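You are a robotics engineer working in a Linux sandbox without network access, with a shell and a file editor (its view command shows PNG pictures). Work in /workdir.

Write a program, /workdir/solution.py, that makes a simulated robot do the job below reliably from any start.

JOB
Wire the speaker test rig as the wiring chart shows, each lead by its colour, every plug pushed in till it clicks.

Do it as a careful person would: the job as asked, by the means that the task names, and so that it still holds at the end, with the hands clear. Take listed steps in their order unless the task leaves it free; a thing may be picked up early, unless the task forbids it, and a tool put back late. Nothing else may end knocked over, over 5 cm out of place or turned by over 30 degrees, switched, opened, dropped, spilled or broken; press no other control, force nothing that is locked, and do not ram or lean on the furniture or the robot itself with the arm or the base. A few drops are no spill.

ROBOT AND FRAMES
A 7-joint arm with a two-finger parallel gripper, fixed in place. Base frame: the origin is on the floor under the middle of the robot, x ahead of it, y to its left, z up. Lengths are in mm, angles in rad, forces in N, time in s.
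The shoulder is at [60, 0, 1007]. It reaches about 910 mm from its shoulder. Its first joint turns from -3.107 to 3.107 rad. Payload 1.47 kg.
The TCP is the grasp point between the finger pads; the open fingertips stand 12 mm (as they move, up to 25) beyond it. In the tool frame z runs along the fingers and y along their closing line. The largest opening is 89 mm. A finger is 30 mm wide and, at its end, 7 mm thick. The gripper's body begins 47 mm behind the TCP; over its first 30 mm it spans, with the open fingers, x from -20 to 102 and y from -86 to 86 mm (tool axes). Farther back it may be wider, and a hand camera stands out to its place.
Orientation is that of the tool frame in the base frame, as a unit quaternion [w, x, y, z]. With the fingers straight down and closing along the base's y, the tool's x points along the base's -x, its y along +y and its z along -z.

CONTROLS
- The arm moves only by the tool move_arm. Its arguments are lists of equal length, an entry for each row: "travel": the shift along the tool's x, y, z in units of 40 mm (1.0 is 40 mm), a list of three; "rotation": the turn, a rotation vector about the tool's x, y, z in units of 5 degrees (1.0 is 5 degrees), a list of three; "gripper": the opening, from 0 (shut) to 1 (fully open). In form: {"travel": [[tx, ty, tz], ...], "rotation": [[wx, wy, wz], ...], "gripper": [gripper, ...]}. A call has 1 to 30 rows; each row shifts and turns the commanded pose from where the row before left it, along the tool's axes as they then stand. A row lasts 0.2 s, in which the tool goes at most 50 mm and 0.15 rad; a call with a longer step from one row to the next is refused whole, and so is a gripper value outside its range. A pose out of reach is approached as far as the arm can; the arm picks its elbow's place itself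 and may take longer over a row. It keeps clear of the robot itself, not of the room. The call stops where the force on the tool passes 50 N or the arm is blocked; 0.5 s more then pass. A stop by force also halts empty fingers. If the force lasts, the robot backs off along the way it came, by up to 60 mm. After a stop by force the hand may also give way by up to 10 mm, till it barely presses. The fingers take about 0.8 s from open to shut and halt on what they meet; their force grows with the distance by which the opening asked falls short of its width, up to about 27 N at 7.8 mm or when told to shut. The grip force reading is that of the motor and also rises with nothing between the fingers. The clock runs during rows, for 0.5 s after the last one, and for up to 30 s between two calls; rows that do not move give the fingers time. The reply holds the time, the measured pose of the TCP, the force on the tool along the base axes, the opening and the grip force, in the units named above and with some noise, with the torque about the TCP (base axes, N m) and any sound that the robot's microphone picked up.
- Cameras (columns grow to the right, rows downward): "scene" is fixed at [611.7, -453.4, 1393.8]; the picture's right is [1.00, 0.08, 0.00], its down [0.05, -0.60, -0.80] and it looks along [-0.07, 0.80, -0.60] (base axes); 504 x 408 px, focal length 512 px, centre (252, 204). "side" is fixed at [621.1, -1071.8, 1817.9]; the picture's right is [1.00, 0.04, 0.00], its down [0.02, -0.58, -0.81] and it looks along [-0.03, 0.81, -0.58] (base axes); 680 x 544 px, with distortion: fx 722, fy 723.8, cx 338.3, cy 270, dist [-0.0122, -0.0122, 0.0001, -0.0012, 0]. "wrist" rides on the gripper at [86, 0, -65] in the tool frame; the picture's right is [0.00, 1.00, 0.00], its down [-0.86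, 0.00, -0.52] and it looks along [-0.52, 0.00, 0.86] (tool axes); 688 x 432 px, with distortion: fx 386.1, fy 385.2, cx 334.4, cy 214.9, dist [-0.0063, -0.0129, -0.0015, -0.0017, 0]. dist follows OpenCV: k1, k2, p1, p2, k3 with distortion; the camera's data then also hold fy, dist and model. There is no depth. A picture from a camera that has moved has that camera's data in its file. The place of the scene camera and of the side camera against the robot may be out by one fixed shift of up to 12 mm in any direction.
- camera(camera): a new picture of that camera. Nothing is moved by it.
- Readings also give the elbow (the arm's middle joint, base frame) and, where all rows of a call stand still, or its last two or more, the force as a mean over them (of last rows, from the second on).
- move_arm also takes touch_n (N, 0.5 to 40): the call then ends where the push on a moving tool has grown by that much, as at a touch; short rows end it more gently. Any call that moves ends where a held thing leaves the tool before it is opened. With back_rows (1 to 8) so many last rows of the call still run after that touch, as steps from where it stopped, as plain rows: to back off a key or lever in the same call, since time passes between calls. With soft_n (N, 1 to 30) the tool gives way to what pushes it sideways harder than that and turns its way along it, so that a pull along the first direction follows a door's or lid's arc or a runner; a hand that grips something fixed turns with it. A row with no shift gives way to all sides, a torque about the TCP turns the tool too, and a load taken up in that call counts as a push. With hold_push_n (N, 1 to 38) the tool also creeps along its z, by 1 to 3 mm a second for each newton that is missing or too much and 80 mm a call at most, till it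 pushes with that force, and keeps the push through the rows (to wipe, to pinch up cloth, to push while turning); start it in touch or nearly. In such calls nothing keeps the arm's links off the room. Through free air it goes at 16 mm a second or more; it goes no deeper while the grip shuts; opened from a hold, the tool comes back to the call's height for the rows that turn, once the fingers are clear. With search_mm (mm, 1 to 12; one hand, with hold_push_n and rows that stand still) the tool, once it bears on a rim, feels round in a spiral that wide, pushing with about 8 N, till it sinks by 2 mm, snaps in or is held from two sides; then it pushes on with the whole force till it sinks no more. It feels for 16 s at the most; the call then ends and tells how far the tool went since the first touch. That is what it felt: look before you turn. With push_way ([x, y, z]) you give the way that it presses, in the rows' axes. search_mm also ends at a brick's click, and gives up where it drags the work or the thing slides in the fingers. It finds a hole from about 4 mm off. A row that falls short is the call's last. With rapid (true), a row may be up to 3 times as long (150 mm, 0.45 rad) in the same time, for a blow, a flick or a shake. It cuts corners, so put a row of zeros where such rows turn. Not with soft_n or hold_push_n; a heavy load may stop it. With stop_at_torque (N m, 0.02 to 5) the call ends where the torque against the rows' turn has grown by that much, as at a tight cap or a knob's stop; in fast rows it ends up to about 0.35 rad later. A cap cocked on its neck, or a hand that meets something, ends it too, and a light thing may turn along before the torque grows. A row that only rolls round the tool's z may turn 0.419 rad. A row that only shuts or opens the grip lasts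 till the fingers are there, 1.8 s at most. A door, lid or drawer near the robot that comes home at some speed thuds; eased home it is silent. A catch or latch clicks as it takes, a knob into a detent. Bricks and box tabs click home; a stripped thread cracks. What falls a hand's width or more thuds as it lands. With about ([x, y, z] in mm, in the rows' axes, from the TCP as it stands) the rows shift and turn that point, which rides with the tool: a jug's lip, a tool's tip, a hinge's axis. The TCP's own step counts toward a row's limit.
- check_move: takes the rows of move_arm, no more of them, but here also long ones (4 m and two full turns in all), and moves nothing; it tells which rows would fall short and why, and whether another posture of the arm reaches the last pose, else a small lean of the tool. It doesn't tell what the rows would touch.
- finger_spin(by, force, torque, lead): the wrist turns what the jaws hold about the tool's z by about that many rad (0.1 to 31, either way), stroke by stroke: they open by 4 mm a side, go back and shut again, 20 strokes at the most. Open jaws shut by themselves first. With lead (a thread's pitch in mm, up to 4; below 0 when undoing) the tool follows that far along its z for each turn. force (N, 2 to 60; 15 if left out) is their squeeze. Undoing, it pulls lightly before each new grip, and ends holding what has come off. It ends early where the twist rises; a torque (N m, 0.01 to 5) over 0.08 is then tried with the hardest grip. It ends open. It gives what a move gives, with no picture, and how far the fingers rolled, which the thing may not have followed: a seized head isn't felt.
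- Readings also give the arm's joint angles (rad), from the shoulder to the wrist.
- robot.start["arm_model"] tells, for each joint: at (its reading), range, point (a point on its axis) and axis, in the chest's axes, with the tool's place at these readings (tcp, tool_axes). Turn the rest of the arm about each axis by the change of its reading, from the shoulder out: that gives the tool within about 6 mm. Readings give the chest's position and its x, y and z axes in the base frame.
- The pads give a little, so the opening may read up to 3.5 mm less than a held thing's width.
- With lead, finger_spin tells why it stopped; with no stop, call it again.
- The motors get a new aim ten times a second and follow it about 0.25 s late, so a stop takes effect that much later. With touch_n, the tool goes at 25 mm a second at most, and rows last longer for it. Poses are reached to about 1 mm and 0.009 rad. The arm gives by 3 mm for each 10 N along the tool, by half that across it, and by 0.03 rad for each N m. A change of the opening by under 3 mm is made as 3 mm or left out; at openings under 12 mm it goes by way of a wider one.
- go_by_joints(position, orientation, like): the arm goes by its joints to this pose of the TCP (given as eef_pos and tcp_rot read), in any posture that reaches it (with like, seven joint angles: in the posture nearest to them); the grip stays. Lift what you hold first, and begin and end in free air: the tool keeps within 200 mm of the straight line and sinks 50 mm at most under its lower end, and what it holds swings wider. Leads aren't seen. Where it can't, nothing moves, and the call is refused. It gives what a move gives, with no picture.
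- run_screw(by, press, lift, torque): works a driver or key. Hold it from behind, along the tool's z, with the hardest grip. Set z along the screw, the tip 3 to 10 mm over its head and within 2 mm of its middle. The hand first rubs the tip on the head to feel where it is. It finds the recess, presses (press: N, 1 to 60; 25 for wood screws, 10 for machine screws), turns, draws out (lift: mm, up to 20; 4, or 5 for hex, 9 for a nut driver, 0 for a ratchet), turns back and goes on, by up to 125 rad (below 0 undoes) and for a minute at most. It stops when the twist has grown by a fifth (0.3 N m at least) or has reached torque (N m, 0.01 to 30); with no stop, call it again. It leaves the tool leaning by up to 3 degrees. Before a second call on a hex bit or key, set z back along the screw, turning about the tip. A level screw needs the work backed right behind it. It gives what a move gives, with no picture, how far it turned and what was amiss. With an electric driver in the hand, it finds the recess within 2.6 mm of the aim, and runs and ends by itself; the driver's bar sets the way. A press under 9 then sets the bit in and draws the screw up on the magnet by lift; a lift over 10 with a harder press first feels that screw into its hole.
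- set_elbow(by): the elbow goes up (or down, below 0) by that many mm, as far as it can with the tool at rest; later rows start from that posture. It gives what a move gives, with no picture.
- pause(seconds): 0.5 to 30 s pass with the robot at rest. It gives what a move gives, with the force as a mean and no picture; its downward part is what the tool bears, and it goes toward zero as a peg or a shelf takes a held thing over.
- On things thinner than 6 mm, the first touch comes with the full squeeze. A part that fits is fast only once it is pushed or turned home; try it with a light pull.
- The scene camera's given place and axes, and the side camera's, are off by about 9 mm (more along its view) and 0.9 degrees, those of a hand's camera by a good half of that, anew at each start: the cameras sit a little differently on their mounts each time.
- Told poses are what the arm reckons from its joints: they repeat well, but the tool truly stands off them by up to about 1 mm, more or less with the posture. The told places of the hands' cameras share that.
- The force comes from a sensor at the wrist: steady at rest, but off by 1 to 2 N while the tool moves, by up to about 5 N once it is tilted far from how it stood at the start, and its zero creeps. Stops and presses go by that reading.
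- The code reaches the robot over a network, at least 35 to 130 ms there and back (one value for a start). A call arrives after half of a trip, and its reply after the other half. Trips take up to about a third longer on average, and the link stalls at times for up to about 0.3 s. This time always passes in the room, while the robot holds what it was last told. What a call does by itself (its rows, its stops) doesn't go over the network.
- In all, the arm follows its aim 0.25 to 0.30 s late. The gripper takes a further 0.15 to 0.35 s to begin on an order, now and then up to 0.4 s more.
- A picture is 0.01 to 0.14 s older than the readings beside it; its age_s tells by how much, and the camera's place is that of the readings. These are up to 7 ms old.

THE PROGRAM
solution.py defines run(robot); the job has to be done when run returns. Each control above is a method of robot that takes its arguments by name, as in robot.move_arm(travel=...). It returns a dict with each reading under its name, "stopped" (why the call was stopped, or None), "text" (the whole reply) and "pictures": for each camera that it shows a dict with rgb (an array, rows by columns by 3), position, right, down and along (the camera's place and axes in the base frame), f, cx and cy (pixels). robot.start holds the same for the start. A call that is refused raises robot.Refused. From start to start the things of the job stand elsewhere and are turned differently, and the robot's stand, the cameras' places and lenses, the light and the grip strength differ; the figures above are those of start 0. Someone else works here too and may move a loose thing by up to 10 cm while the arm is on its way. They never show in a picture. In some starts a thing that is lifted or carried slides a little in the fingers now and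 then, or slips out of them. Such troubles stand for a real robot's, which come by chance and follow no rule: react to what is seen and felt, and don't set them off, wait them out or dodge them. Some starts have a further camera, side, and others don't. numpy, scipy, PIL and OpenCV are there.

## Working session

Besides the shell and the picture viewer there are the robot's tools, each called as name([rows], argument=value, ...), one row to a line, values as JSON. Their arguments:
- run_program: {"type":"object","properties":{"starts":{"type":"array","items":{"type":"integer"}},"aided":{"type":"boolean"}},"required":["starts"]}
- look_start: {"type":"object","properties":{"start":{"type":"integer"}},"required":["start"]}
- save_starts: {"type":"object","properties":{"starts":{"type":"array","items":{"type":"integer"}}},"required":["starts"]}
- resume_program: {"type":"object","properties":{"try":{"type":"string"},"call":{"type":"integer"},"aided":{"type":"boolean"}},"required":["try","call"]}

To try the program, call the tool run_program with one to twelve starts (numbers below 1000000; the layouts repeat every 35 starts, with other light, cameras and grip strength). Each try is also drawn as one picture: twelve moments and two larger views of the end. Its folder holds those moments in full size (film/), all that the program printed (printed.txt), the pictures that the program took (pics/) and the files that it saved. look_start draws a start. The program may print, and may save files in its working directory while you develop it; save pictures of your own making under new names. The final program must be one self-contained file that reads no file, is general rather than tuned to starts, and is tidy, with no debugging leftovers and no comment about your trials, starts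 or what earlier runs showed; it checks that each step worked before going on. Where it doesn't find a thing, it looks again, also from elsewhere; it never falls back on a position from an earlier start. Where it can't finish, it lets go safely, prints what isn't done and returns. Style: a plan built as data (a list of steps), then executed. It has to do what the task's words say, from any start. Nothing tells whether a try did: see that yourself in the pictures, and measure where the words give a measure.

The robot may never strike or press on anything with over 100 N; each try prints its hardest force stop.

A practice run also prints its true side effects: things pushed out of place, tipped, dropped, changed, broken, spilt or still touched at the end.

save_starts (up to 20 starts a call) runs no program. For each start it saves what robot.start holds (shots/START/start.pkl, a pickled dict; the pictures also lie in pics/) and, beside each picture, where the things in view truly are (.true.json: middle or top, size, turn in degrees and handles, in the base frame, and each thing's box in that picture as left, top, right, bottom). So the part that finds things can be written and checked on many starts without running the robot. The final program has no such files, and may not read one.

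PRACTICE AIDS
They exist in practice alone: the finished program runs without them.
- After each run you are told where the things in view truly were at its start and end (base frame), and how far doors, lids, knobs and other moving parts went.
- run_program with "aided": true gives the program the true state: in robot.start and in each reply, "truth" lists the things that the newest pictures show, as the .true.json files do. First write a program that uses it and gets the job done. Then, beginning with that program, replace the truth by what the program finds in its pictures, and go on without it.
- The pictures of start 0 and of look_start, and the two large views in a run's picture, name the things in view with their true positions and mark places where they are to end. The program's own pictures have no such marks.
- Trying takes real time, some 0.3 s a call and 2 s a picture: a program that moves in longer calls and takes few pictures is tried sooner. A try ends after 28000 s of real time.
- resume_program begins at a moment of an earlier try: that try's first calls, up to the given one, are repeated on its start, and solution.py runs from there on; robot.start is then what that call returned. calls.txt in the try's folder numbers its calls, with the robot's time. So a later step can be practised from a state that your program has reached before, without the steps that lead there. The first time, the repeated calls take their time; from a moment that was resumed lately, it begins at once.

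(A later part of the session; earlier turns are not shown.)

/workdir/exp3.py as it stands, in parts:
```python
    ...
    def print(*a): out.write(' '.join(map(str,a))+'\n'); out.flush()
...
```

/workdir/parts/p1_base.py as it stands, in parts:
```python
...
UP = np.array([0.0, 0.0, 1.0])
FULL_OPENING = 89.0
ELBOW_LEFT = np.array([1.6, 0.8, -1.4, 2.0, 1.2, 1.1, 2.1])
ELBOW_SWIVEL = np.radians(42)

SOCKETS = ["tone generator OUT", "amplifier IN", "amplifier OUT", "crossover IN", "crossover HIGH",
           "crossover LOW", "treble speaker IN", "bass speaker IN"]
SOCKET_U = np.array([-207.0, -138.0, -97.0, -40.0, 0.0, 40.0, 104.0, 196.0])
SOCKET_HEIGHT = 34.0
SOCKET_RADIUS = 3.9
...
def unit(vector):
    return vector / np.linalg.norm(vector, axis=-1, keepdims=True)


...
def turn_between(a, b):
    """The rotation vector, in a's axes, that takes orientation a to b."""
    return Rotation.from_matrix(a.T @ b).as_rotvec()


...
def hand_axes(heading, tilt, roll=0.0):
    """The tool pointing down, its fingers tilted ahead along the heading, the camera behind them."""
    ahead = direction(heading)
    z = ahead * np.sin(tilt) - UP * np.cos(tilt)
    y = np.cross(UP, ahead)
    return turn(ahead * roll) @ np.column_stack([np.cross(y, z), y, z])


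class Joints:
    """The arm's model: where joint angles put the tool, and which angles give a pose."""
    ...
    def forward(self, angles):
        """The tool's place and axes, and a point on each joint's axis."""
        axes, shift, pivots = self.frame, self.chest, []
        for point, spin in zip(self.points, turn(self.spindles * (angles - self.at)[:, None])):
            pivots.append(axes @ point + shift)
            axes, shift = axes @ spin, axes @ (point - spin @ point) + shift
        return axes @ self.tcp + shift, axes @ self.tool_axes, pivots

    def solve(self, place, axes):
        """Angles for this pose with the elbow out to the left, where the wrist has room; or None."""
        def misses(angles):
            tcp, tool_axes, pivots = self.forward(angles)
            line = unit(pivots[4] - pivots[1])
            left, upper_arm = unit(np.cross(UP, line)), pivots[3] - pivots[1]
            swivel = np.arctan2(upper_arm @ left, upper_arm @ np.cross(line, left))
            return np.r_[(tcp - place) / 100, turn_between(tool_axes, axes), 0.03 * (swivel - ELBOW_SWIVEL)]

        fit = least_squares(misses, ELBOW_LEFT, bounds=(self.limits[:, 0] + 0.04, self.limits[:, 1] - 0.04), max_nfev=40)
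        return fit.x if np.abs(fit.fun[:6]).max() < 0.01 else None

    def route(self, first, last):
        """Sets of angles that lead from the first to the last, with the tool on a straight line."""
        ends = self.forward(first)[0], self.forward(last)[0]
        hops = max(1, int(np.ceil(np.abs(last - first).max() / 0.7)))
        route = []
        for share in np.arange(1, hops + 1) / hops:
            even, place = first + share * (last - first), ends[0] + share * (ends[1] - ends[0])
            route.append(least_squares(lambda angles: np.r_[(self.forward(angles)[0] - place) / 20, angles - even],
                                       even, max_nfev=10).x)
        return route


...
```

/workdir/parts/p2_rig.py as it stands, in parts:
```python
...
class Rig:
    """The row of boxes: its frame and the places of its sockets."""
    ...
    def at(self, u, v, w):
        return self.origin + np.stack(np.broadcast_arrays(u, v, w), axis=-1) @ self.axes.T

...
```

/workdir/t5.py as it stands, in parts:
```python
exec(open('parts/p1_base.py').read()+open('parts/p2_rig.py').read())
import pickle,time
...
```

```bash
cd /workdir; python3 - <<'EOF'
s=open('parts/p1_base.py').read()
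s=s.replace('SOCKET_U = np.array([-207.0, -138.0, -97.0, -40.0, 0.0, 40.0, 104.0, 196.0])','SOCKET_U = np.array([-211.4, -140.4, -98.4, -41.0, 0.0, 41.0, 104.5, 196.4])').replace('SOCKET_HEIGHT = 34.0','SOCKET_HEIGHT = 33.0')
a=s.index('ELBOW_LEFT = '); b=s.index('\nSOCKETS = ')
s=s[:a]+'''WORKING_POSTURE = np.array([1.4, 0.7, -1.0, 2.0, 1.1, 0.8, 2.1])
ELBOW_SWIVEL = np.radians(38)
MAST = np.array([-91.0, 167.0])
'''+s[b:]
a=s.index('    def solve('); b=s.index('    def route(')
s=s[:a]+'''    def strain(self, angles, pivots):
        """What speaks against a posture: joints near their ends, a straight wrist, the elbow near the mast."""
        line = unit(pivots[4] - pivots[1])
        left, upper_arm = unit(np.cross(UP, line)), pivots[3] - pivots[1]
        swivel = np.arctan2(upper_arm @ left, upper_arm @ np.cross(line, left))
        room = np.minimum(angles - self.limits[:, 0], self.limits[:, 1] - angles)
        to_mast = min(np.linalg.norm((pivots[1] + share * upper_arm)[:2] - MAST) for share in (0.7, 0.85, 1.0))
        return np.r_[0.3 * (swivel - ELBOW_SWIVEL * np.sign(angles[6])), 3 * np.maximum(0, 0.4 - room),
                     max(0, 0.5 - angles[5]), max(0, 135 - to_mast) / 20]

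    def solve(self, place, axes, seed):
        """The easiest posture near the seed that gives this pose, or None."""
        def misses(angles):
            tcp, tool_axes, pivots = self.forward(angles)
            return np.r_[(tcp - place) / 5, 40 * turn_between(tool_axes, axes), self.strain(angles, pivots),
                         0.1 * (angles - seed)]

        low, high = self.limits[:, 0] + 0.03, self.limits[:, 1] - 0.03
        fit = least_squares(misses, np.clip(seed, low + 0.01, high - 0.01), bounds=(low, high), max_nfev=60, ftol=1e-4)
        return fit.x if np.abs(fit.fun[:6]).max() < 0.5 else None

'''+s[b:]
open('parts/p1_base.py','w').write(s)
EOF
cat > t6.py <<'EOF'
exec(open('parts/p1_base.py').read()+open('parts/p2_rig.py').read())
import pickle,time
np.set_printoptions(suppress=True,linewidth=220,precision=1)
J=Joints(pickle.load(open('shots/0/start.pkl','rb')))
for O in [(485,250),(510,295),(585,360),(665,285)]:
  rig=Rig([*O,740],np.radians(45)); print(O); q=WORKING_POSTURE; t0=time.time()
  for u,v,w,dh,t in [(60,-110,30,-30,22),(60,-80,280,0,12),(-100,-60,280,0,12),(-230,-60,280,0,12),(-230,-60,280,0,0),(-230,-80,30,0,12),(-230,-80,30,0,22),(-230,-80,30,-20,22),(-211,-25,56,0,22),(-211,-25,56,0,12),(-120,-110,30,-30,22),(-120,-110,30,-30,12),(196,-25,56,0,24)]:
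    g=J.solve(rig.at(u,v,w),hand_axes(rig.heading+np.radians(dh),np.radians(t)),q)
    if g is None: print('   ',u,w,dh,t,None); continue
    q=g; P=J.forward(q)[2]; print('   ',u,w,dh,t,q,'mast',np.linalg.norm(P[3][:2]-MAST).round(),'ez',P[3][2].round())
  print(time.time()-t0)
EOF
python3 t6.py
```

```text
(485, 250)
    60 30 -30 22 [ 1.8  0.7 -1.3  2.6  1.7  0.5  2. ] mast 152.0 ez 1221.0
    60 280 0 12 [ 2.5  0.4 -2.3  2.2  0.5  1.1  2.3] mast 135.0 ez 1289.0
    -100 280 0 12 [ 3.   0.5 -2.4  2.3  0.4  1.1  2.7] mast 127.0 ez 1282.0
    -230 280 0 12 [ 3.   0.6 -2.2  2.2  0.6  1.1  3. ] mast 108.0 ez 1263.0
    -230 280 0 0 [ 2.9  0.4 -2.   2.   0.4  1.3  3. ] mast 111.0 ez 1281.0
    -230 30 0 12 [ 2.2  0.3 -1.   2.6  0.7  0.2  2.9] mast 130.0 ez 1277.0
    -230 30 0 22 [ 2.   0.3 -0.7  2.6  1.3 -0.   2.4] mast 134.0 ez 1275.0
    -230 30 -20 22 None
    -211 56 0 22 [ 2.   0.3 -0.9  2.5  1.   0.1  2.6] mast 134.0 ez 1273.0
    -211 56 0 12 [ 2.1  0.4 -1.   2.4  0.7  0.4  2.8] mast 131.0 ez 1270.0
    -120 30 -30 22 [ 2.2  0.3 -1.   2.7  1.3 -0.1  2.8] mast 129.0 ez 1276.0
    -120 30 -30 12 None
    196 56 0 24 [ 1.1  0.7 -1.   2.1  1.4  0.8  1.5] mast 292.0 ez 1212.0
0.3477964401245117
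(510, 295)
    60 30 -30 22 [ 1.8  0.8 -1.2  2.5  1.6  0.5  2.2] mast 161.0 ez 1207.0
    60 280 0 12 [ 2.2  0.5 -2.   2.1  0.6  1.1  2.3] mast 135.0 ez 1277.0
    -100 280 0 12 [ 2.8  0.4 -2.1  2.1  0.4  1.   2.8] mast 131.0 ez 1289.0
    -230 280 0 12 None
    -230 280 0 0 None
    -230 30 0 12 [ 2.   0.4 -0.8  2.4  0.7  0.3  2.9] mast 130.0 ez 1261.0
    -230 30 0 22 [ 1.9  0.4 -0.6  2.5  1.   0.   2.7] mast 134.0 ez 1262.0
    -230 30 -20 22 None
    -211 56 0 22 [ 1.9  0.5 -0.8  2.3  0.9  0.2  2.7] mast 134.0 ez 1254.0
    -211 56 0 12 [ 1.9  0.5 -0.9  2.2  0.7  0.5  2.8] mast 132.0 ez 1247.0
    -120 30 -30 22 None
    -120 30 -30 12 None
    196 56 0 24 [ 1.1  0.8 -1.   2.   1.4  0.8  1.6] mast 298.0 ez 1200.0
0.3765110969543457
(585, 360)
    60 30 -30 22 [ 1.5  0.8 -1.   2.1  1.4  0.5  2.4] mast 214.0 ez 1183.0
    60 280 0 12 [ 1.6  0.6 -1.4  1.7  0.7  1.2  2.4] mast 204.0 ez 1247.0
    -100 280 0 12 [ 1.9  0.6 -1.5  1.7  0.7  1.2  2.7] mast 140.0 ez 1246.0
    -230 280 0 12 [ 2.1  0.5 -1.3  1.7  0.5  1.1  3. ] mast 129.0 ez 1262.0
    -230 280 0 0 [ 1.8  1.2 -1.9  1.3  1.3  1.9  2.7] mast 170.0 ez 1127.0
    -230 30 0 12 [ 1.9  0.7 -0.9  2.   0.9  0.6  2.7] mast 140.0 ez 1201.0
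    -230 30 0 22 [ 1.8  0.7 -0.8  2.1  1.1  0.3  2.6] mast 139.0 ez 1214.0
    -230 30 -20 22 None
    -211 56 0 22 [ 1.8  0.8 -0.9  1.9  1.1  0.5  2.6] mast 150.0 ez 1187.0
    -211 56 0 12 [ 1.8  1.  -1.1  1.8  1.1  0.9  2.7] mast 156.0 ez 1154.0
    -120 30 -30 22 [ 1.9  0.7 -1.   2.3  1.1  0.3  3. ] mast 132.0 ez 1207.0
    -120 30 -30 12 [ 1.9  0.8 -1.1  2.1  1.1  0.6  3. ] mast 137.0 ez 1190.0
    196 56 0 24 [ 0.9  0.9 -0.9  1.6  1.3  0.8  1.9] mast 338.0 ez 1150.0
0.5262064933776855
(665, 285)
    60 30 -30 22 [ 1.2  0.9 -1.   2.   1.4  0.6  2.3] mast 283.0 ez 1173.0
    60 280 0 12 [ 1.1  0.6 -1.2  1.5  0.8  1.3  2.2] mast 281.0 ez 1230.0
    -100 280 0 12 [ 1.6  0.6 -1.4  1.7  0.7  1.2  2.5] mast 194.0 ez 1245.0
    -230 280 0 12 [ 2.   0.6 -1.5  1.7  0.7  1.2  2.7] mast 134.0 ez 1242.0
    -230 280 0 0 [ 1.7  0.8 -1.5  1.4  0.8  1.6  2.7] mast 181.0 ez 1201.0
    -230 30 0 12 [ 1.8  0.9 -1.1  2.   1.2  0.7  2.4] mast 162.0 ez 1178.0
    -230 30 0 22 [ 1.8  0.8 -1.   2.1  1.5  0.5  2.2] mast 152.0 ez 1189.0
    -230 30 -20 22 [ 1.9  0.8 -1.   2.1  1.3  0.4  2.7] mast 145.0 ez 1185.0
    -211 56 0 22 [ 1.7  0.8 -1.   1.9  1.3  0.6  2.3] mast 187.0 ez 1185.0
    -211 56 0 12 [ 1.6  0.9 -1.   1.8  1.   0.8  2.5] mast 203.0 ez 1176.0
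    -120 30 -30 22 [ 1.8  0.9 -1.1  2.2  1.4  0.5  2.6] mast 172.0 ez 1178.0
    -120 30 -30 12 [ 1.8  1.1 -1.3  2.1  1.3  0.9  2.7] mast 180.0 ez 1136.0
    196 56 0 24 [ 0.6  1.1 -0.8  1.2  1.3  1.   1.9] mast 404.0 ez 1103.0
0.587956428527832
```

```bash
cd /workdir && ls && cat parts/p1_base.py
```

```text
cam.py
devlib.py
exp1.py
exp2.py
exp3.py
exp4.py
kin.py
m1.py
mont.py
parts
pics
runs
shots
solution.py
start0
t1.py
t2.py
t3.py
t4.py
t5.py
t6.py
tmp
"""Wire the speaker test rig as its chart shows.

The hand camera is calibrated on the rig's sockets and on the fingertips. Each plug is then found, taken
by its flats, checked in the hand and pushed into its socket till it clicks.

Rig frame: u runs along the row of boxes to the right, v into their fronts, w up from the table.
Plug frame: s runs along the plug from the front of its body towards the tip. Lengths are in mm.
"""
import cv2
import numpy as np
from scipy import ndimage
from scipy.optimize import least_squares
from scipy.spatial.transform import Rotation

UP = np.array([0.0, 0.0, 1.0])
FULL_OPENING = 89.0
WORKING_POSTURE = np.array([1.4, 0.7, -1.0, 2.0, 1.1, 0.8, 2.1])
ELBOW_SWIVEL = np.radians(38)
MAST = np.array([-91.0, 167.0])

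SOCKETS = ["tone generator OUT", "amplifier IN", "amplifier OUT", "crossover IN", "crossover HIGH",
           "crossover LOW", "treble speaker IN", "bass speaker IN"]
SOCKET_U = np.array([-211.4, -140.4, -98.4, -41.0, 0.0, 41.0, 104.5, 196.4])
SOCKET_HEIGHT = 33.0
SOCKET_RADIUS = 3.9


class Trouble(Exception):
    """A step did not work."""


def unit(vector):
    return vector / np.linalg.norm(vector, axis=-1, keepdims=True)


def turn(rotation_vector):
    return Rotation.from_rotvec(rotation_vector).as_matrix()


def turn_between(a, b):
    """The rotation vector, in a's axes, that takes orientation a to b."""
    return Rotation.from_matrix(a.T @ b).as_rotvec()


def direction(heading):
    return np.array([np.cos(heading), np.sin(heading), 0.0])


def wrap(angle):
    return (angle + np.pi) % (2 * np.pi) - np.pi


def hand_axes(heading, tilt, roll=0.0):
    """The tool pointing down, its fingers tilted ahead along the heading, the camera behind them."""
    ahead = direction(heading)
    z = ahead * np.sin(tilt) - UP * np.cos(tilt)
    y = np.cross(UP, ahead)
    return turn(ahead * roll) @ np.column_stack([np.cross(y, z), y, z])


class Joints:
    """The arm's model: where joint angles put the tool, and which angles give a pose."""

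    def __init__(self, start):
        model = start["arm_model"]
        self.chest = np.array(start["chest position"], float)
        self.frame = np.array(start["chest axes"], float).T
        self.at, self.limits = np.array(model["at"]), np.array(model["range"])
        self.points, self.spindles = np.array(model["point"]), unit(np.array(model["axis"]))
        self.tcp, self.tool_axes = np.array(model["tcp"]), np.array(model["tool_axes"]).T

    def forward(self, angles):
        """The tool's place and axes, and a point on each joint's axis."""
        axes, shift, pivots = self.frame, self.chest, []
        for point, spin in zip(self.points, turn(self.spindles * (angles - self.at)[:, None])):
            pivots.append(axes @ point + shift)
            axes, shift = axes @ spin, axes @ (point - spin @ point) + shift
        return axes @ self.tcp + shift, axes @ self.tool_axes, pivots

    def strain(self, angles, pivots):
        """What speaks against a posture: joints near their ends, a straight wrist, the elbow near the mast."""
        line = unit(pivots[4] - pivots[1])
        left, upper_arm = unit(np.cross(UP, line)), pivots[3] - pivots[1]
        swivel = np.arctan2(upper_arm @ left, upper_arm @ np.cross(line, left))
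        room = np.minimum(angles - self.limits[:, 0], self.limits[:, 1] - angles)
        to_mast = min(np.linalg.norm((pivots[1] + share * upper_arm)[:2] - MAST) for share in (0.7, 0.85, 1.0))
        return np.r_[0.3 * (swivel - ELBOW_SWIVEL * np.sign(angles[6])), 3 * np.maximum(0, 0.4 - room),
                     max(0, 0.5 - angles[5]), max(0, 135 - to_mast) / 20]

    def solve(self, place, axes, seed):
        """The easiest posture near the seed that gives this pose, or None."""
        def misses(angles):
            tcp, tool_axes, pivots = self.forward(angles)
            return np.r_[(tcp - place) / 5, 40 * turn_between(tool_axes, axes), self.strain(angles, pivots),
                         0.1 * (angles - seed)]

        low, high = self.limits[:, 0] + 0.03, self.limits[:, 1] - 0.03
        fit = least_squares(misses, np.clip(seed, low + 0.01, high - 0.01), bounds=(low, high), max_nfev=60, ftol=1e-4)
        return fit.x if np.abs(fit.fun[:6]).max() < 0.5 else None

    def route(self, first, last):
        """Sets of angles that lead from the first to the last, with the tool on a straight line."""
        ends = self.forward(first)[0], self.forward(last)[0]
        hops = max(1, int(np.ceil(np.abs(last - first).max() / 0.7)))
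        route = []
        for share in np.arange(1, hops + 1) / hops:
            even, place = first + share * (last - first), ends[0] + share * (ends[1] - ends[0])
            route.append(least_squares(lambda angles: np.r_[(self.forward(angles)[0] - place) / 20, angles - even],
                                       even, max_nfev=10).x)
        return route


class Arm:
    """Moves the tool to poses given in the base frame, and keeps the latest readings."""

    def __init__(self, robot):
        self.robot = robot
        self.joints = Joints(robot.start)
        self.note(robot.start)
        self.grip = min(1.0, robot.start["opening"] / FULL_OPENING)

    def note(self, reply):
        w, x, y, z = reply["tcp_rot"]
        self.reply = reply
        self.place = np.array(reply["eef_pos"], float)
        self.axes = Rotation.from_quat([x, y, z, w]).as_matrix()
        return reply

    def move(self, place=None, axes=None, opening=None, step=40.0, swing=0.12, rest=0, **options):
        """A straight move in rows of at most step mm and swing rad, then so many rows at rest."""
        place = self.place if place is None else place
        spin = np.zeros(3) if axes is None else turn_between(self.axes, axes)
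        if opening is not None:
            self.grip = float(np.clip(opening / FULL_OPENING, 0.0, 1.0))
        shift = place - self.place
        count = int(max(1, np.ceil(np.linalg.norm(shift) / step), np.ceil(np.linalg.norm(spin) / swing)))
        count = min(count, 30 - rest)
        travel = [((self.axes @ turn(spin * i / count)).T @ shift / count / 40.0).tolist() for i in range(count)]
        rotation = [(spin / count / np.radians(5.0)).tolist()] * count
        still = [[0.0, 0.0, 0.0]] * rest
        return self.note(self.robot.move_arm(travel=travel + still, rotation=rotation + still,
                                             gripper=[self.grip] * (count + rest), **options))

    def swing_to(self, place, axes):
        """Go through free air by the joints, in short hops, and end with the elbow out to the left."""
        goal = self.joints.solve(place, axes)
        if goal is None:
            return False
        for angles in self.joints.route(np.array(self.reply["joint angles"], float), goal):
            tcp, tool_axes, _ = self.joints.forward(angles)
            x, y, z, w = Rotation.from_matrix(tool_axes).as_quat().tolist()
            try:
                self.note(self.robot.go_by_joints(position=tcp.tolist(), orientation=[w, x, y, z], like=angles.tolist()))
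            except self.robot.Refused:
                continue
        return np.abs(np.array(self.reply["joint angles"]) - goal).max() < 0.6
```

```bash
cd /workdir && cat parts/p2_rig.py && cat exp3.py && cat t5.py && cat t6.py && cat mont.py
```

```text
class View:
    """One picture with its camera. The mount is a correction [turn, shift] in the camera's own axes."""

    def __init__(self, picture, mount=np.zeros(6)):
        self.rgb = np.asarray(picture["rgb"], np.float32)
        self.gray = self.rgb.mean(axis=2)
        self.told_place = np.array(picture["position"], float)
        left, _, right = np.linalg.svd(np.column_stack([picture["right"], picture["down"], picture["along"]]))
        self.told_axes = left @ right
        self.focal = np.array([picture["f"], picture.get("fy", picture["f"])], float)
        self.centre = np.array([picture["cx"], picture["cy"]], float)
        self.distortion = np.array(picture.get("dist", np.zeros(5)), float)
        self.set_mount(mount)

    def set_mount(self, mount):
        self.place = self.told_place + self.told_axes @ mount[3:]
        self.axes = self.told_axes @ turn(mount[:3])

    def pixels(self, points):
        local = (np.asarray(points) - self.place) @ self.axes
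        depth = np.maximum(local[..., 2], 1e-3)
        x, y = np.clip(local[..., 0] / depth, -1.6, 1.6), np.clip(local[..., 1] / depth, -1.2, 1.2)
        k1, k2, p1, p2, k3 = self.distortion
        r2 = x * x + y * y
        gain = 1 + r2 * (k1 + r2 * (k2 + r2 * k3))
        bent = np.stack([x * gain + 2 * p1 * x * y + p2 * (r2 + 2 * x * x),
                         y * gain + 2 * p2 * x * y + p1 * (r2 + 2 * y * y)], axis=-1)
        return bent * self.focal + self.centre

    def rays(self, pixels):
        matrix = np.array([[self.focal[0], 0, self.centre[0]], [0, self.focal[1], self.centre[1]], [0, 0, 1]])
        flat = cv2.undistortPoints(np.asarray(pixels, float).reshape(-1, 1, 2), matrix, self.distortion)[:, 0]
        return unit(np.c_[flat, np.ones(len(flat))] @ self.axes.T)

    def on_plane(self, pixels, point, normal):
        rays = self.rays(pixels)
        return self.place + rays * ((point - self.place) @ normal / (rays @ normal))[:, None]

    def shows(self, points, margin=2):
        at = self.pixels(points)
        return np.all((at >= margin) & (at < np.array(self.gray.shape[::-1]) - margin), axis=-1)

    def sample(self, image, points):
        """The image's values where these points appear."""
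        at = self.pixels(points).astype(np.float32)
        flat = at.reshape(-1, 2)
        width = min(len(flat), 4096)
        grid = np.resize(flat, (-(-len(flat) // width), width, 2))
        values = cv2.remap(image, grid, None, cv2.INTER_LINEAR, borderMode=cv2.BORDER_REPLICATE)
        return values.reshape(-1, *image.shape[2:])[:len(flat)].reshape(at.shape[:-1] + image.shape[2:])


class Rig:
    """The row of boxes: its frame and the places of its sockets."""

    def __init__(self, origin, heading):
        self.origin, self.heading = np.array(origin, float), heading
        self.ahead = direction(heading)
        self.right = np.cross(self.ahead, UP)
        self.axes = np.column_stack([self.right, self.ahead, UP])
        self.table = self.origin[2]
        self.sockets = self.at(SOCKET_U, 0.0, SOCKET_HEIGHT)

    def at(self, u, v, w):
        return self.origin + np.stack(np.broadcast_arrays(u, v, w), axis=-1) @ self.axes.T

    def local(self, points):
        return (points - self.origin) @ self.axes


def dark_spots(view):
    """Pixels of small dark spots that have light all round them."""
    gray = cv2.GaussianBlur(view.gray, (0, 0), 0.7)
    shade = gray / (cv2.morphologyEx(gray, cv2.MORPH_CLOSE, np.ones((13, 13), np.uint8)) + 1)
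    labels, count = ndimage.label(shade < 0.72)
    spots = []
    for number, box in enumerate(ndimage.find_objects(labels), 1):
        rows, columns = np.nonzero(labels[box] == number)
        if 4 <= len(rows) <= 130 and len(rows) > 0.5 * labels[box].size and max(labels[box].shape) <= 14:
            weight = 0.8 - shade[box][rows, columns]
            spots.append([np.average(columns, weights=weight) + box[1].start,
                          np.average(rows, weights=weight) + box[0].start])
    return np.array(spots).reshape(-1, 2)


def green_on_top(view, rig):
    """Whether the crossover's green lid is where this placing of the rig has it."""
    colour = view.sample(view.rgb, rig.at(np.linspace(-50, 50, 11)[:, None], [12.0, 25.0], 80.0))
    return np.mean(colour[..., 1] > 1.08 * colour[..., [0, 2]].max(axis=-1)) > 0.35


def locate_rig(view):
    """Match the row of sockets to the dark spots of one picture. Their spacing gives the distance."""
    spots = dark_spots(view)
    if len(spots) < 5:
        return None
    rays = view.rays(spots)
    spots, rays = spots[rays[:, 2] < -0.2], rays[rays[:, 2] < -0.2]
    slopes = rays / -rays[:, 2:]
    found = []
    for first, second in ((1, 5), (3, 6), (2, 5), (0, 3), (4, 7)):
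        span = slopes[None] - slopes[:, None]
        drop = (SOCKET_U[second] - SOCKET_U[first]) / (np.linalg.norm(span, axis=2) + 1e-9)
        facing = span[..., 0] * slopes[:, None, 1] - span[..., 1] * slopes[:, None, 0] > 0
        for i, j in zip(*np.nonzero(facing & (drop > 120) & (drop < 650))):
            right = unit(span[i, j])
            middle = view.place + slopes[i] * drop[i, j] - right * SOCKET_U[first]
            misses = np.linalg.norm(view.pixels(middle + SOCKET_U[:, None] * right)[:, None] - spots, axis=2)
            score = np.maximum(0, 1 - (misses.min(axis=1) / 3.5) ** 2).sum()
            if score > 5.2:
                found.append((score, middle - UP * SOCKET_HEIGHT, np.arctan2(right[0], -right[1])))
    for _, origin, heading in sorted(found, key=lambda match: -match[0]):
        if green_on_top(view, Rig(origin, heading)):
            return Rig(origin, heading)
    return None


def see_socket(view, rig, index, reach=9.0):
    """The pixel of a socket's middle, or None where it isn't seen whole and free."""
    cell = 0.25
    steps = np.arange(-reach - 7, reach + 7.1, cell)
    grid = rig.sockets[index] + steps[None, :, None] * rig.right + steps[:, None, None] * UP
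    if not view.shows(grid[::8, ::8]).all() or unit(rig.sockets[index] - view.place) @ rig.ahead < 0.4:
        return None
    patch = view.sample(view.gray, grid)
    across = np.arange(-7, 7.1, cell)
    radius = np.hypot(across[:, None], across)
    ring = (radius > SOCKET_RADIUS + 1.6) & (radius < 7)
    fit = cv2.matchTemplate(patch, (radius > SOCKET_RADIUS).astype(np.float32), cv2.TM_CCOEFF_NORMED)
    _, best, _, (column, row) = cv2.minMaxLoc(fit)
    window = (slice(row, row + len(across)), slice(column, column + len(across)))
    light, dark = np.median(patch[window][ring]), patch[window][radius < 1.5].mean()
    if best < 0.8 or dark > 0.7 * light or np.ptp(np.percentile(patch[window][ring], [2, 98])) > 0.45 * (light - dark):
        return None
    weight = np.clip((light - patch[window]) / (light - dark) - 0.25, 0, 0.5) * (radius < SOCKET_RADIUS + 2)
    return view.pixels((grid[window] * weight[..., None]).sum(axis=(0, 1)) / weight.sum())

import pickle
def run(robot):
    arm=Arm(robot); log=[]
    out=open('log.txt','w')
    def print(*a): out.write(' '.join(map(str,a))+'\n'); out.flush()
    def look(tag):
        rep=robot.camera(camera='wrist'); log.append(dict(tag=tag,pic=rep['pictures']['wrist'],place=arm.place,axes=arm.axes,opening=arm.reply['opening'],truth=rep.get('truth'))); return View(rep['pictures']['wrist'])
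    log.append(dict(tag='start',pic=robot.start['pictures']['wrist'],place=arm.place,axes=arm.axes,opening=arm.reply['opening']))
    az=np.radians(28)
    ok=arm.swing_to(direction(az)*500+UP*1030,hand_axes(az+np.radians(12),np.radians(12)))
    print(ok,arm.reply['joint angles'],arm.reply['time'])
    arm.move(direction(az)*430+UP*1020,hand_axes(az+np.radians(12),np.radians(28)),opening=0,rest=1); print(arm.reply['joint angles'],arm.reply['elbow'])
    v=look('first'); rig=locate_rig(v); print(rig and (rig.origin,np.degrees(rig.heading)))
    if rig is None:
        pickle.dump(log,open('log.pkl','wb')); return
    r=np.radians
    for (u,v,w,dh,tilt,roll,op) in [(0,-130,220,0,20,0,0),(-190,-110,150,-35,20,0,0),(-130,-70,100,0,25,20,0),(-120,-50,150,10,-5,-15,0),(0,-60,100,0,22,0,0),(30,-70,130,0,30,-25,0),(120,-80,100,0,22,0,0),(170,-110,140,40,20,0,0),(60,-110,200,0,0,20,0),(0,-120,120,0,35,0,0),(-150,-110,130,0,-15,0,89),(-150,-110,130,0,-15,0,30),(-150,-110,130,0,-15,0,0)]:
        arm.move(rig.at(u,v,w),hand_axes(rig.heading+r(dh),r(tilt),r(roll)),opening=op,rest=5 if tilt==-15 else 1)
        V=look('cal'); print((u,v,w),np.round(rig.local(arm.place)),arm.reply['joint angles'],arm.reply['elbow'],arm.reply['stopped'],arm.reply.get('out of reach, approached as far as the arm can'),arm.reply['time'],[i for i in range(8) if see_socket(V,rig,i) is not None])
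    for u in (-200,-100):
        R=hand_axes(rig.heading,r(22))
        arm.move(rig.at(u-60,-30,120),R,opening=14); arm.move(rig.at(u-60,-30,45),R)
        arm.move(rig.at(u-60,-30,15),R,step=1,touch_n=2); print('touch',arm.place,arm.reply['stopped']); log.append(dict(tag='touch',place=arm.place,axes=arm.axes))
        arm.move(rig.at(u-60,-30,120),R); break
    for (u,v,w,dh) in [(90,-100,100,0),(90,-100,40,20),(90,-100,300,20),(-330,-80,300,0),(-330,-80,50,0),(-330,-110,50,-25),(-330,-110,50,25),(-330,-110,150,0),(-207,-60,70,0),(-150,-110,50,-30),(-150,-110,50,30),(-150,-110,300,0),(196,-100,300,0),(196,-100,70,0),(196,-100,50,-30),(196,-100,50,30),(0,-100,70,0)]:
        arm.move(rig.at(u,v,w+10),hand_axes(rig.heading+r(dh),r(22))); print((u,v,w,dh),arm.reply['joint angles'],arm.reply['elbow'],arm.reply['stopped'],arm.reply.get('out of reach, approached as far as the arm can'),arm.reply['time'])
    pickle.dump(log,open('log.pkl','wb'))
exec(open('parts/p1_base.py').read()+open('parts/p2_rig.py').read())
import pickle,time
np.set_printoptions(suppress=True,linewidth=220,precision=2)
runs=['006_start0','006_start9','006_start10','008_start15','009_start10','009_start4']
D=[]
for run in runs:
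    L=pickle.load(open(f'runs/{run}/log.pkl','rb'))
    rig=locate_rig(View([l for l in L if l['tag']=='first'][0]['pic']))
    obs=[]
    for l in L:
        if l['tag'] in('cal','first'):
            v=View(l['pic']); o=[(i,see_socket(v,rig,i)) for i in range(8)]; o=[a for a in o if a[1] is not None]
            if o: obs.append((v,np.array([a[0] for a in o]),np.array([a[1] for a in o])))
    D.append((rig,obs,L))
def res(x,detail=False):
    H=x[:24].reshape(8,3); out=[H[4],H[7,1:2]-H[0,1:2]]; 
    out=[o*10 for o in out]
    for k,(rig,obs,L) in enumerate(D):
        p=x[24+10*k:34+10*k]; R=Rig(rig.origin+p[6:9],rig.heading+p[9]/100); S=R.sockets+H@R.axes.T
        e=[]
        for v,idx,uv in obs:
            v.set_mount(p[:6]*[.01,.01,.01,1,1,1]); e.append((v.pixels(S[idx])-uv).ravel())
        out+=e
        if detail: print(runs[k],'rms',np.sqrt(np.mean(np.concatenate(e)**2)).round(2),'mount',p[:6],R.origin,np.degrees(R.heading).round(2),'views',np.array([np.sqrt(np.mean(a**2)) for a in e]).round(1), [l['place'][2] for l in L if l['tag']=='touch'])
    return np.concatenate(out)
f=least_squares(res,np.zeros(24+10*len(D)),loss='soft_l1')
res(f.x,True); print((f.x[:24].reshape(8,3)+np.c_[SOCKET_U,np.zeros(8),np.full(8,34)]).T)
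pickle.dump({r:f.x[24+10*k:30+10*k]*[.01,.01,.01,1,1,1] for k,r in enumerate(runs)},open('tmp/mounts.pkl','wb'))
exec(open('parts/p1_base.py').read()+open('parts/p2_rig.py').read())
import pickle,time
np.set_printoptions(suppress=True,linewidth=220,precision=1)
J=Joints(pickle.load(open('shots/0/start.pkl','rb')))
for O in [(485,250),(510,295),(585,360),(665,285)]:
  rig=Rig([*O,740],np.radians(45)); print(O); q=WORKING_POSTURE; t0=time.time()
  for u,v,w,dh,t in [(60,-110,30,-30,22),(60,-80,280,0,12),(-100,-60,280,0,12),(-230,-60,280,0,12),(-230,-60,280,0,0),(-230,-80,30,0,12),(-230,-80,30,0,22),(-230,-80,30,-20,22),(-211,-25,56,0,22),(-211,-25,56,0,12),(-120,-110,30,-30,22),(-120,-110,30,-30,12),(196,-25,56,0,24)]:
    g=J.solve(rig.at(u,v,w),hand_axes(rig.heading+np.radians(dh),np.radians(t)),q)
    if g is None: print('   ',u,w,dh,t,None); continue
    q=g; P=J.forward(q)[2]; print('   ',u,w,dh,t,q,'mast',np.linalg.norm(P[3][:2]-MAST).round(),'ez',P[3][2].round())
  print(time.time()-t0)
import sys,cv2,numpy as np
out=sys.argv[1]; cols=int(sys.argv[2]); fs=sys.argv[3:]
ims=[cv2.imread(f) for f in fs]; h=max(i.shape[0] for i in ims); w=max(i.shape[1] for i in ims)
rows=(len(ims)+cols-1)//cols; M=np.zeros((rows*h,cols*w,3),np.uint8)
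for k,(i,f) in enumerate(zip(ims,fs)):
    if 'wrist' in f: i=np.ascontiguousarray(i[::-1,::-1])
    cv2.putText(i,f.split('/')[-1][:-4],(5,20),0,0.6,(0,255,0),2)
    M[k//cols*h:k//cols*h+i.shape[0],k%cols*w:k%cols*w+i.shape[1]]=i
cv2.imwrite(out,M)
```

View /workdir/start0/pics/000_scene.png

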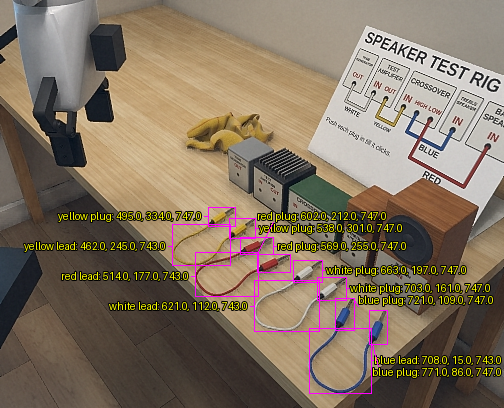

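View /workdir/start0/pics/000_wrist.png

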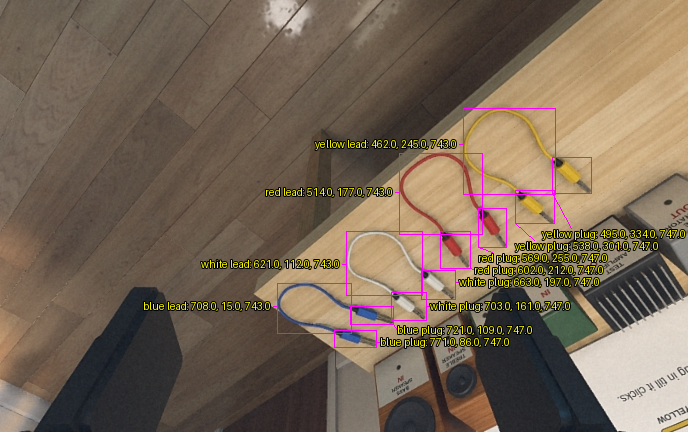

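```bash
cd /workdir && cat exp2.py; echo ------; cat exp4.py; echo -----; cat devlib.py; echo ----; ls runs runs/005_start0 runs/005_start0/pics tmp; python3 -c "
import json
d=json.load(open('shots/0/pics/000_wrist.true.json'))
print(json.dumps(d)[:2500])"
```

```text
def run(robot):
    a=Arm(robot)
    head=np.radians(45.7); f=np.array([np.cos(head),np.sin(head),0]); r=np.cross(f,[0,0,1]); O=np.array([667.3,287.5,740]); Z=np.array([0,0,1.])
    W=lambda u,v,w:O+u*r+v*f+w*Z
    rep=a.take(robot.go_by_joints(position=W(0,-150,260).tolist(),orientation=R_quat(tool_R(head,0)),like=[1.3,0.8,-1.0,1.8,1.0,1.0,2.0])); a.say('gbj')
    for mm,tilt in [(30,0),(14,0),(30,22),(22,22),(14,22)]:
        R=tool_R(head,np.radians(tilt))
        a.go(W(-230,-90,80),R,mm=mm,still=3); a.go(W(-230,-90,36),R)
        a.go(W(-230,-90,10),R,step=1.0,touch_n=3); a.say('touch %s %s'%(mm,tilt))
        a.go(W(-230,-90,80),R)
    T=[t for t in robot.start['truth'] if t['name']=='white plug'][0]
    c=np.array(T['centre']); h=np.radians(T['yaw']+90); d=np.array([np.cos(h),np.sin(h),0])
    R=tool_R(h,np.radians(22))
    p=c-d*16; p[2]=740+29
    a.go(p+Z*60,R,mm=30); a.pic(); a.go(p,R,step=15); a.say('down'); a.pic(); a.pic('scene')
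    a.go(mm=0,still=1); a.say('shut'); a.pic()
    for dz in [30,70,130,200,300]:
        a.go(p+Z*dz,R,step=15,still=3); a.say('lift'); a.pic('scene')
    a.pic(); a.pic('side')
    for dz in [200,130,70,30]:
        a.go(p+Z*dz,R,step=15,still=3); a.say('lower'); a.pic('scene')
    a.save()
------

def run(robot):
    arm=Arm(robot); az=np.radians(28)
    for like,tilt,rad,z in [(ELBOW_LEFT,15,400,1040),(ELBOW_LEFT,0,400,1040),([1.3,0.8,-1.0,1.8,1.0,1.0,2.0],15,400,1040),([1.3,0.8,-1.0,1.8,1.0,1.0,2.0],0,500,1040)]:
        x,y,zz,w=Rotation.from_matrix(hand_axes(az+np.radians(12),np.radians(tilt))).as_quat()
        try:
            rep=robot.go_by_joints(position=(direction(az)*rad+UP*z).tolist(),orientation=[w,x,y,zz],like=list(like)); print(rep['joint angles'],rep['elbow'],rep['time'])
        except Exception as e: print(e)
        try:
            rep=robot.go_by_joints(position=(direction(az)*rad+UP*z).tolist(),orientation=[float(a) for a in (w,x,y,zz)],like=list(like)); print(rep['joint angles'],rep['elbow'],rep['time'])
        except Exception as e: print(e)
-----
import numpy as np, pickle, time
from scipy.spatial.transform import Rotation as Rot
def quat_R(q): return Rot.from_quat([q[1],q[2],q[3],q[0]]).as_matrix()
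def R_quat(R):
    x,y,z,w=Rot.from_matrix(R).as_quat(); return [w,x,y,z]
def tool_R(head,tilt=0.0,roll=0.0):
    f=np.array([np.cos(head),np.sin(head),0]); up=np.array([0,0,1.])
    z=-up*np.cos(tilt)+f*np.sin(tilt); y=np.cross(up,f); x=np.cross(y,z)
    R=np.column_stack([x,y,z])
    return Rot.from_rotvec(f*roll).as_matrix()@R
class Arm:
    def __init__(s,robot):
        s.r=robot; s.take(robot.start); s.grip=min(1,robot.start['opening']/89); s.log=[]
    def take(s,rep):
        s.last=rep; s.p=np.array(rep['eef_pos'],float); s.R=quat_R(rep['tcp_rot']); return rep
    def rows(s,way,step=45,turn=0.13):
        T,W,G=[],[],[]; p,R=s.p.copy(),s.R.copy()
        for (q,Q,g) in way:
            rv=Rot.from_matrix(R.T@Q).as_rotvec()
            n=int(max(1,np.ceil(np.linalg.norm(q-p)/step),np.ceil(np.linalg.norm(rv)/turn)))
            d=(q-p)/n; dR=Rot.from_rotvec(rv/n).as_matrix()
            for i in range(n):
                T.append((R.T@d/40).tolist()); W.append((rv/n/np.radians(5)).tolist()); G.append(float(g)); R=R@dR; p=p+d
        return T,W,G
    def go(s,p=None,R=None,mm=None,step=45,turn=0.13,still=0,**kw):
        if mm is not None: s.grip=float(np.clip(mm/89,0,1))
        p=s.p if p is None else np.array(p,float); R=s.R if R is None else R
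        T,W,G=s.rows([(p,R,s.grip)],step,turn)
        for i in range(still): T.append([0,0,0]);W.append([0,0,0]);G.append(s.grip)
        for i in range(0,len(T),30):
            rep=s.take(s.r.move_arm(travel=T[i:i+30],rotation=W[i:i+30],gripper=G[i:i+30],**kw))
            if rep['stopped']: break
        return rep
    def say(s,tag=''):
        print(tag,'|',s.last['text'].replace('\n','; '))
    def pic(s,cam='wrist',tag=''):
        rep=s.r.camera(camera=cam)
        s.log.append(dict(tag=tag,cam=cam,rep=rep,p=s.p.copy(),R=s.R.copy()))
        return rep
    def save(s): pickle.dump(s.log,open('log.pkl','wb'))
----
runs:
002_start1
004_start0
005_start0
006_start0
006_start10
006_start15
006_start28
006_start4
006_start9
007_start28
008_start0
008_start10
008_start15
008_start4
009_start10
009_start4

runs/005_start0:
calls.txt
film
film.png
log.pkl
pics
printed.txt
solution.py

runs/005_start0/pics:
000_scene.json
000_scene.png
000_side.json
000_side.png
000_wrist.json
000_wrist.png
029_wrist.json
029_wrist.png
032_wrist.json
032_wrist.png
033_scene.json
033_scene.png
035_wrist.json
035_wrist.png
037_scene.json
037_scene.png
039_scene.json
039_scene.png
041_scene.json
041_scene.png
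043_scene.json
043_scene.png
045_scene.json
045_scene.png
046_wrist.json
046_wrist.png
047_side.json
047_side.png
049_scene.json
049_scene.png
051_scene.json
051_scene.png
053_scene.json
053_scene.png
055_scene.json
055_scene.png

tmp:
a.png
b.png
m_scene_0.png
m_scene_12.png
m_scene_24.png
m_side_0.png
m_side_12.png
m_side_24.png
m_wrist_0.png
m_wrist_12.png
m_wrist_24.png
mounts.pkl
s408.png
s544.png
{"time_s": 0.0, "things": [{"name": "white lead", "centre": [621.0, 112.0, 743.0], "corners": [[578.0, 107.0, 742.0], [624.0, 71.0, 742.0], [681.0, 137.0, 747.0], [641.0, 173.0, 747.0]], "top_z": 747.0, "box": [346, 231, 422, 295]}, {"name": "white plug", "centre": [663.0, 197.0, 747.0], "size": [14.0, 14.0, 70.0], "yaw": -43.0, "tilt": 90, "foot_top_z": [740.0, 754.0], "box": [421, 270, 455, 299]}, {"name": "white plug", "centre": [703.0, 161.0, 747.0], "size": [14.0, 14.0, 70.0], "yaw": -43.0, "tilt": 90, "foot_top_z": [740.0, 754.0], "box": [391, 292, 426, 320]}, {"name": "yellow lead", "centre": [462.0, 245.0, 743.0], "corners": [[418.0, 230.0, 742.0], [464.0, 202.0, 742.0], [518.0, 275.0, 747.0], [475.0, 307.0, 747.0]], "top_z": 747.0, "box": [463, 108, 555, 194]}, {"name": "yellow plug", "centre": [495.0, 334.0, 747.0], "size": [14.0, 14.0, 70.0], "yaw": -37.0, "tilt": 90, "foot_top_z": [740.0, 754.0], "box": [552, 157, 591, 193]}, {"name": "yellow plug", "centre": [538.0, 301.0, 747.0], "size": [14.0, 14.0, 70.0], "yaw": -37.0, "tilt": 90, "foot_top_z": [740.0, 754.0], "box": [515, 190, 554, 223]}, {"name": "blue lead", "centre": [708.0, 15.0, 743.0], "corners": [[669.0, -4.0, 742.0], [715.0, -27.0, 742.0], [757.0, 56.0, 747.0], [708.0, 79.0, 747.0]], "top_z": 747.0, "box": [277, 283, 351, 333]}, {"name": "blue plug", "centre": [721.0, 109.0, 747.0], "size": [14.0,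 14.0, 70.0], "yaw": -25.0, "tilt": 90, "foot_top_z": [740.0, 754.0], "box": [350, 306, 393, 324]}, {"name": "blue plug", "centre": [771.0, 86.0, 747.0], "size": [14.0, 14.0, 70.0], "yaw": -25.0, "tilt": 90, "foot_top_z": [740.0, 754.0], "box": [334, 330, 376, 347]}, {"name": "red lead", "centre": [514.0, 177.0, 743.0], "corners": [[505.0, 133.0, 742.0], [576.0, 192.0, 747.0], [543.0, 234.0, 747.0], [470.0, 179.0, 742.0]], "top_z": 747.0, "box": [399, 153, 482, 234]}, {"name": "red plug", "centre": [569.0, 255.0, 747.0], "size": [14.0, 14.0, 70.0], "yaw": -52.0, "tilt": 90, "foot_top_z": [740.0, 754.0], "box": [478, 208, 506, 247]}, {"name": "red plug", "centre": [602.0, 212.0, 747.0], "size": [14.0, 14.0, 70.0], "yaw": -52.0, "tilt": 90, "foot_top_z": [740.0, 754.0], "box": [440, 231, 470, 268]}]}
```

```bash
cd /workdir && P=runs/005_start0/pics && python3 mont.py tmp/a.png 2 $P/029_wrist.png $P/032_wrist.png $P/035_wrist.png $P/046_wrist.png && python3 mont.py tmp/b.png 4 $P/033_scene.png $P/039_scene.png $P/041_scene.png $P/043_scene.png $P/045_scene.png $P/049_scene.png $P/051_scene.png $P/055_scene.png
```

```text
(no output)
```

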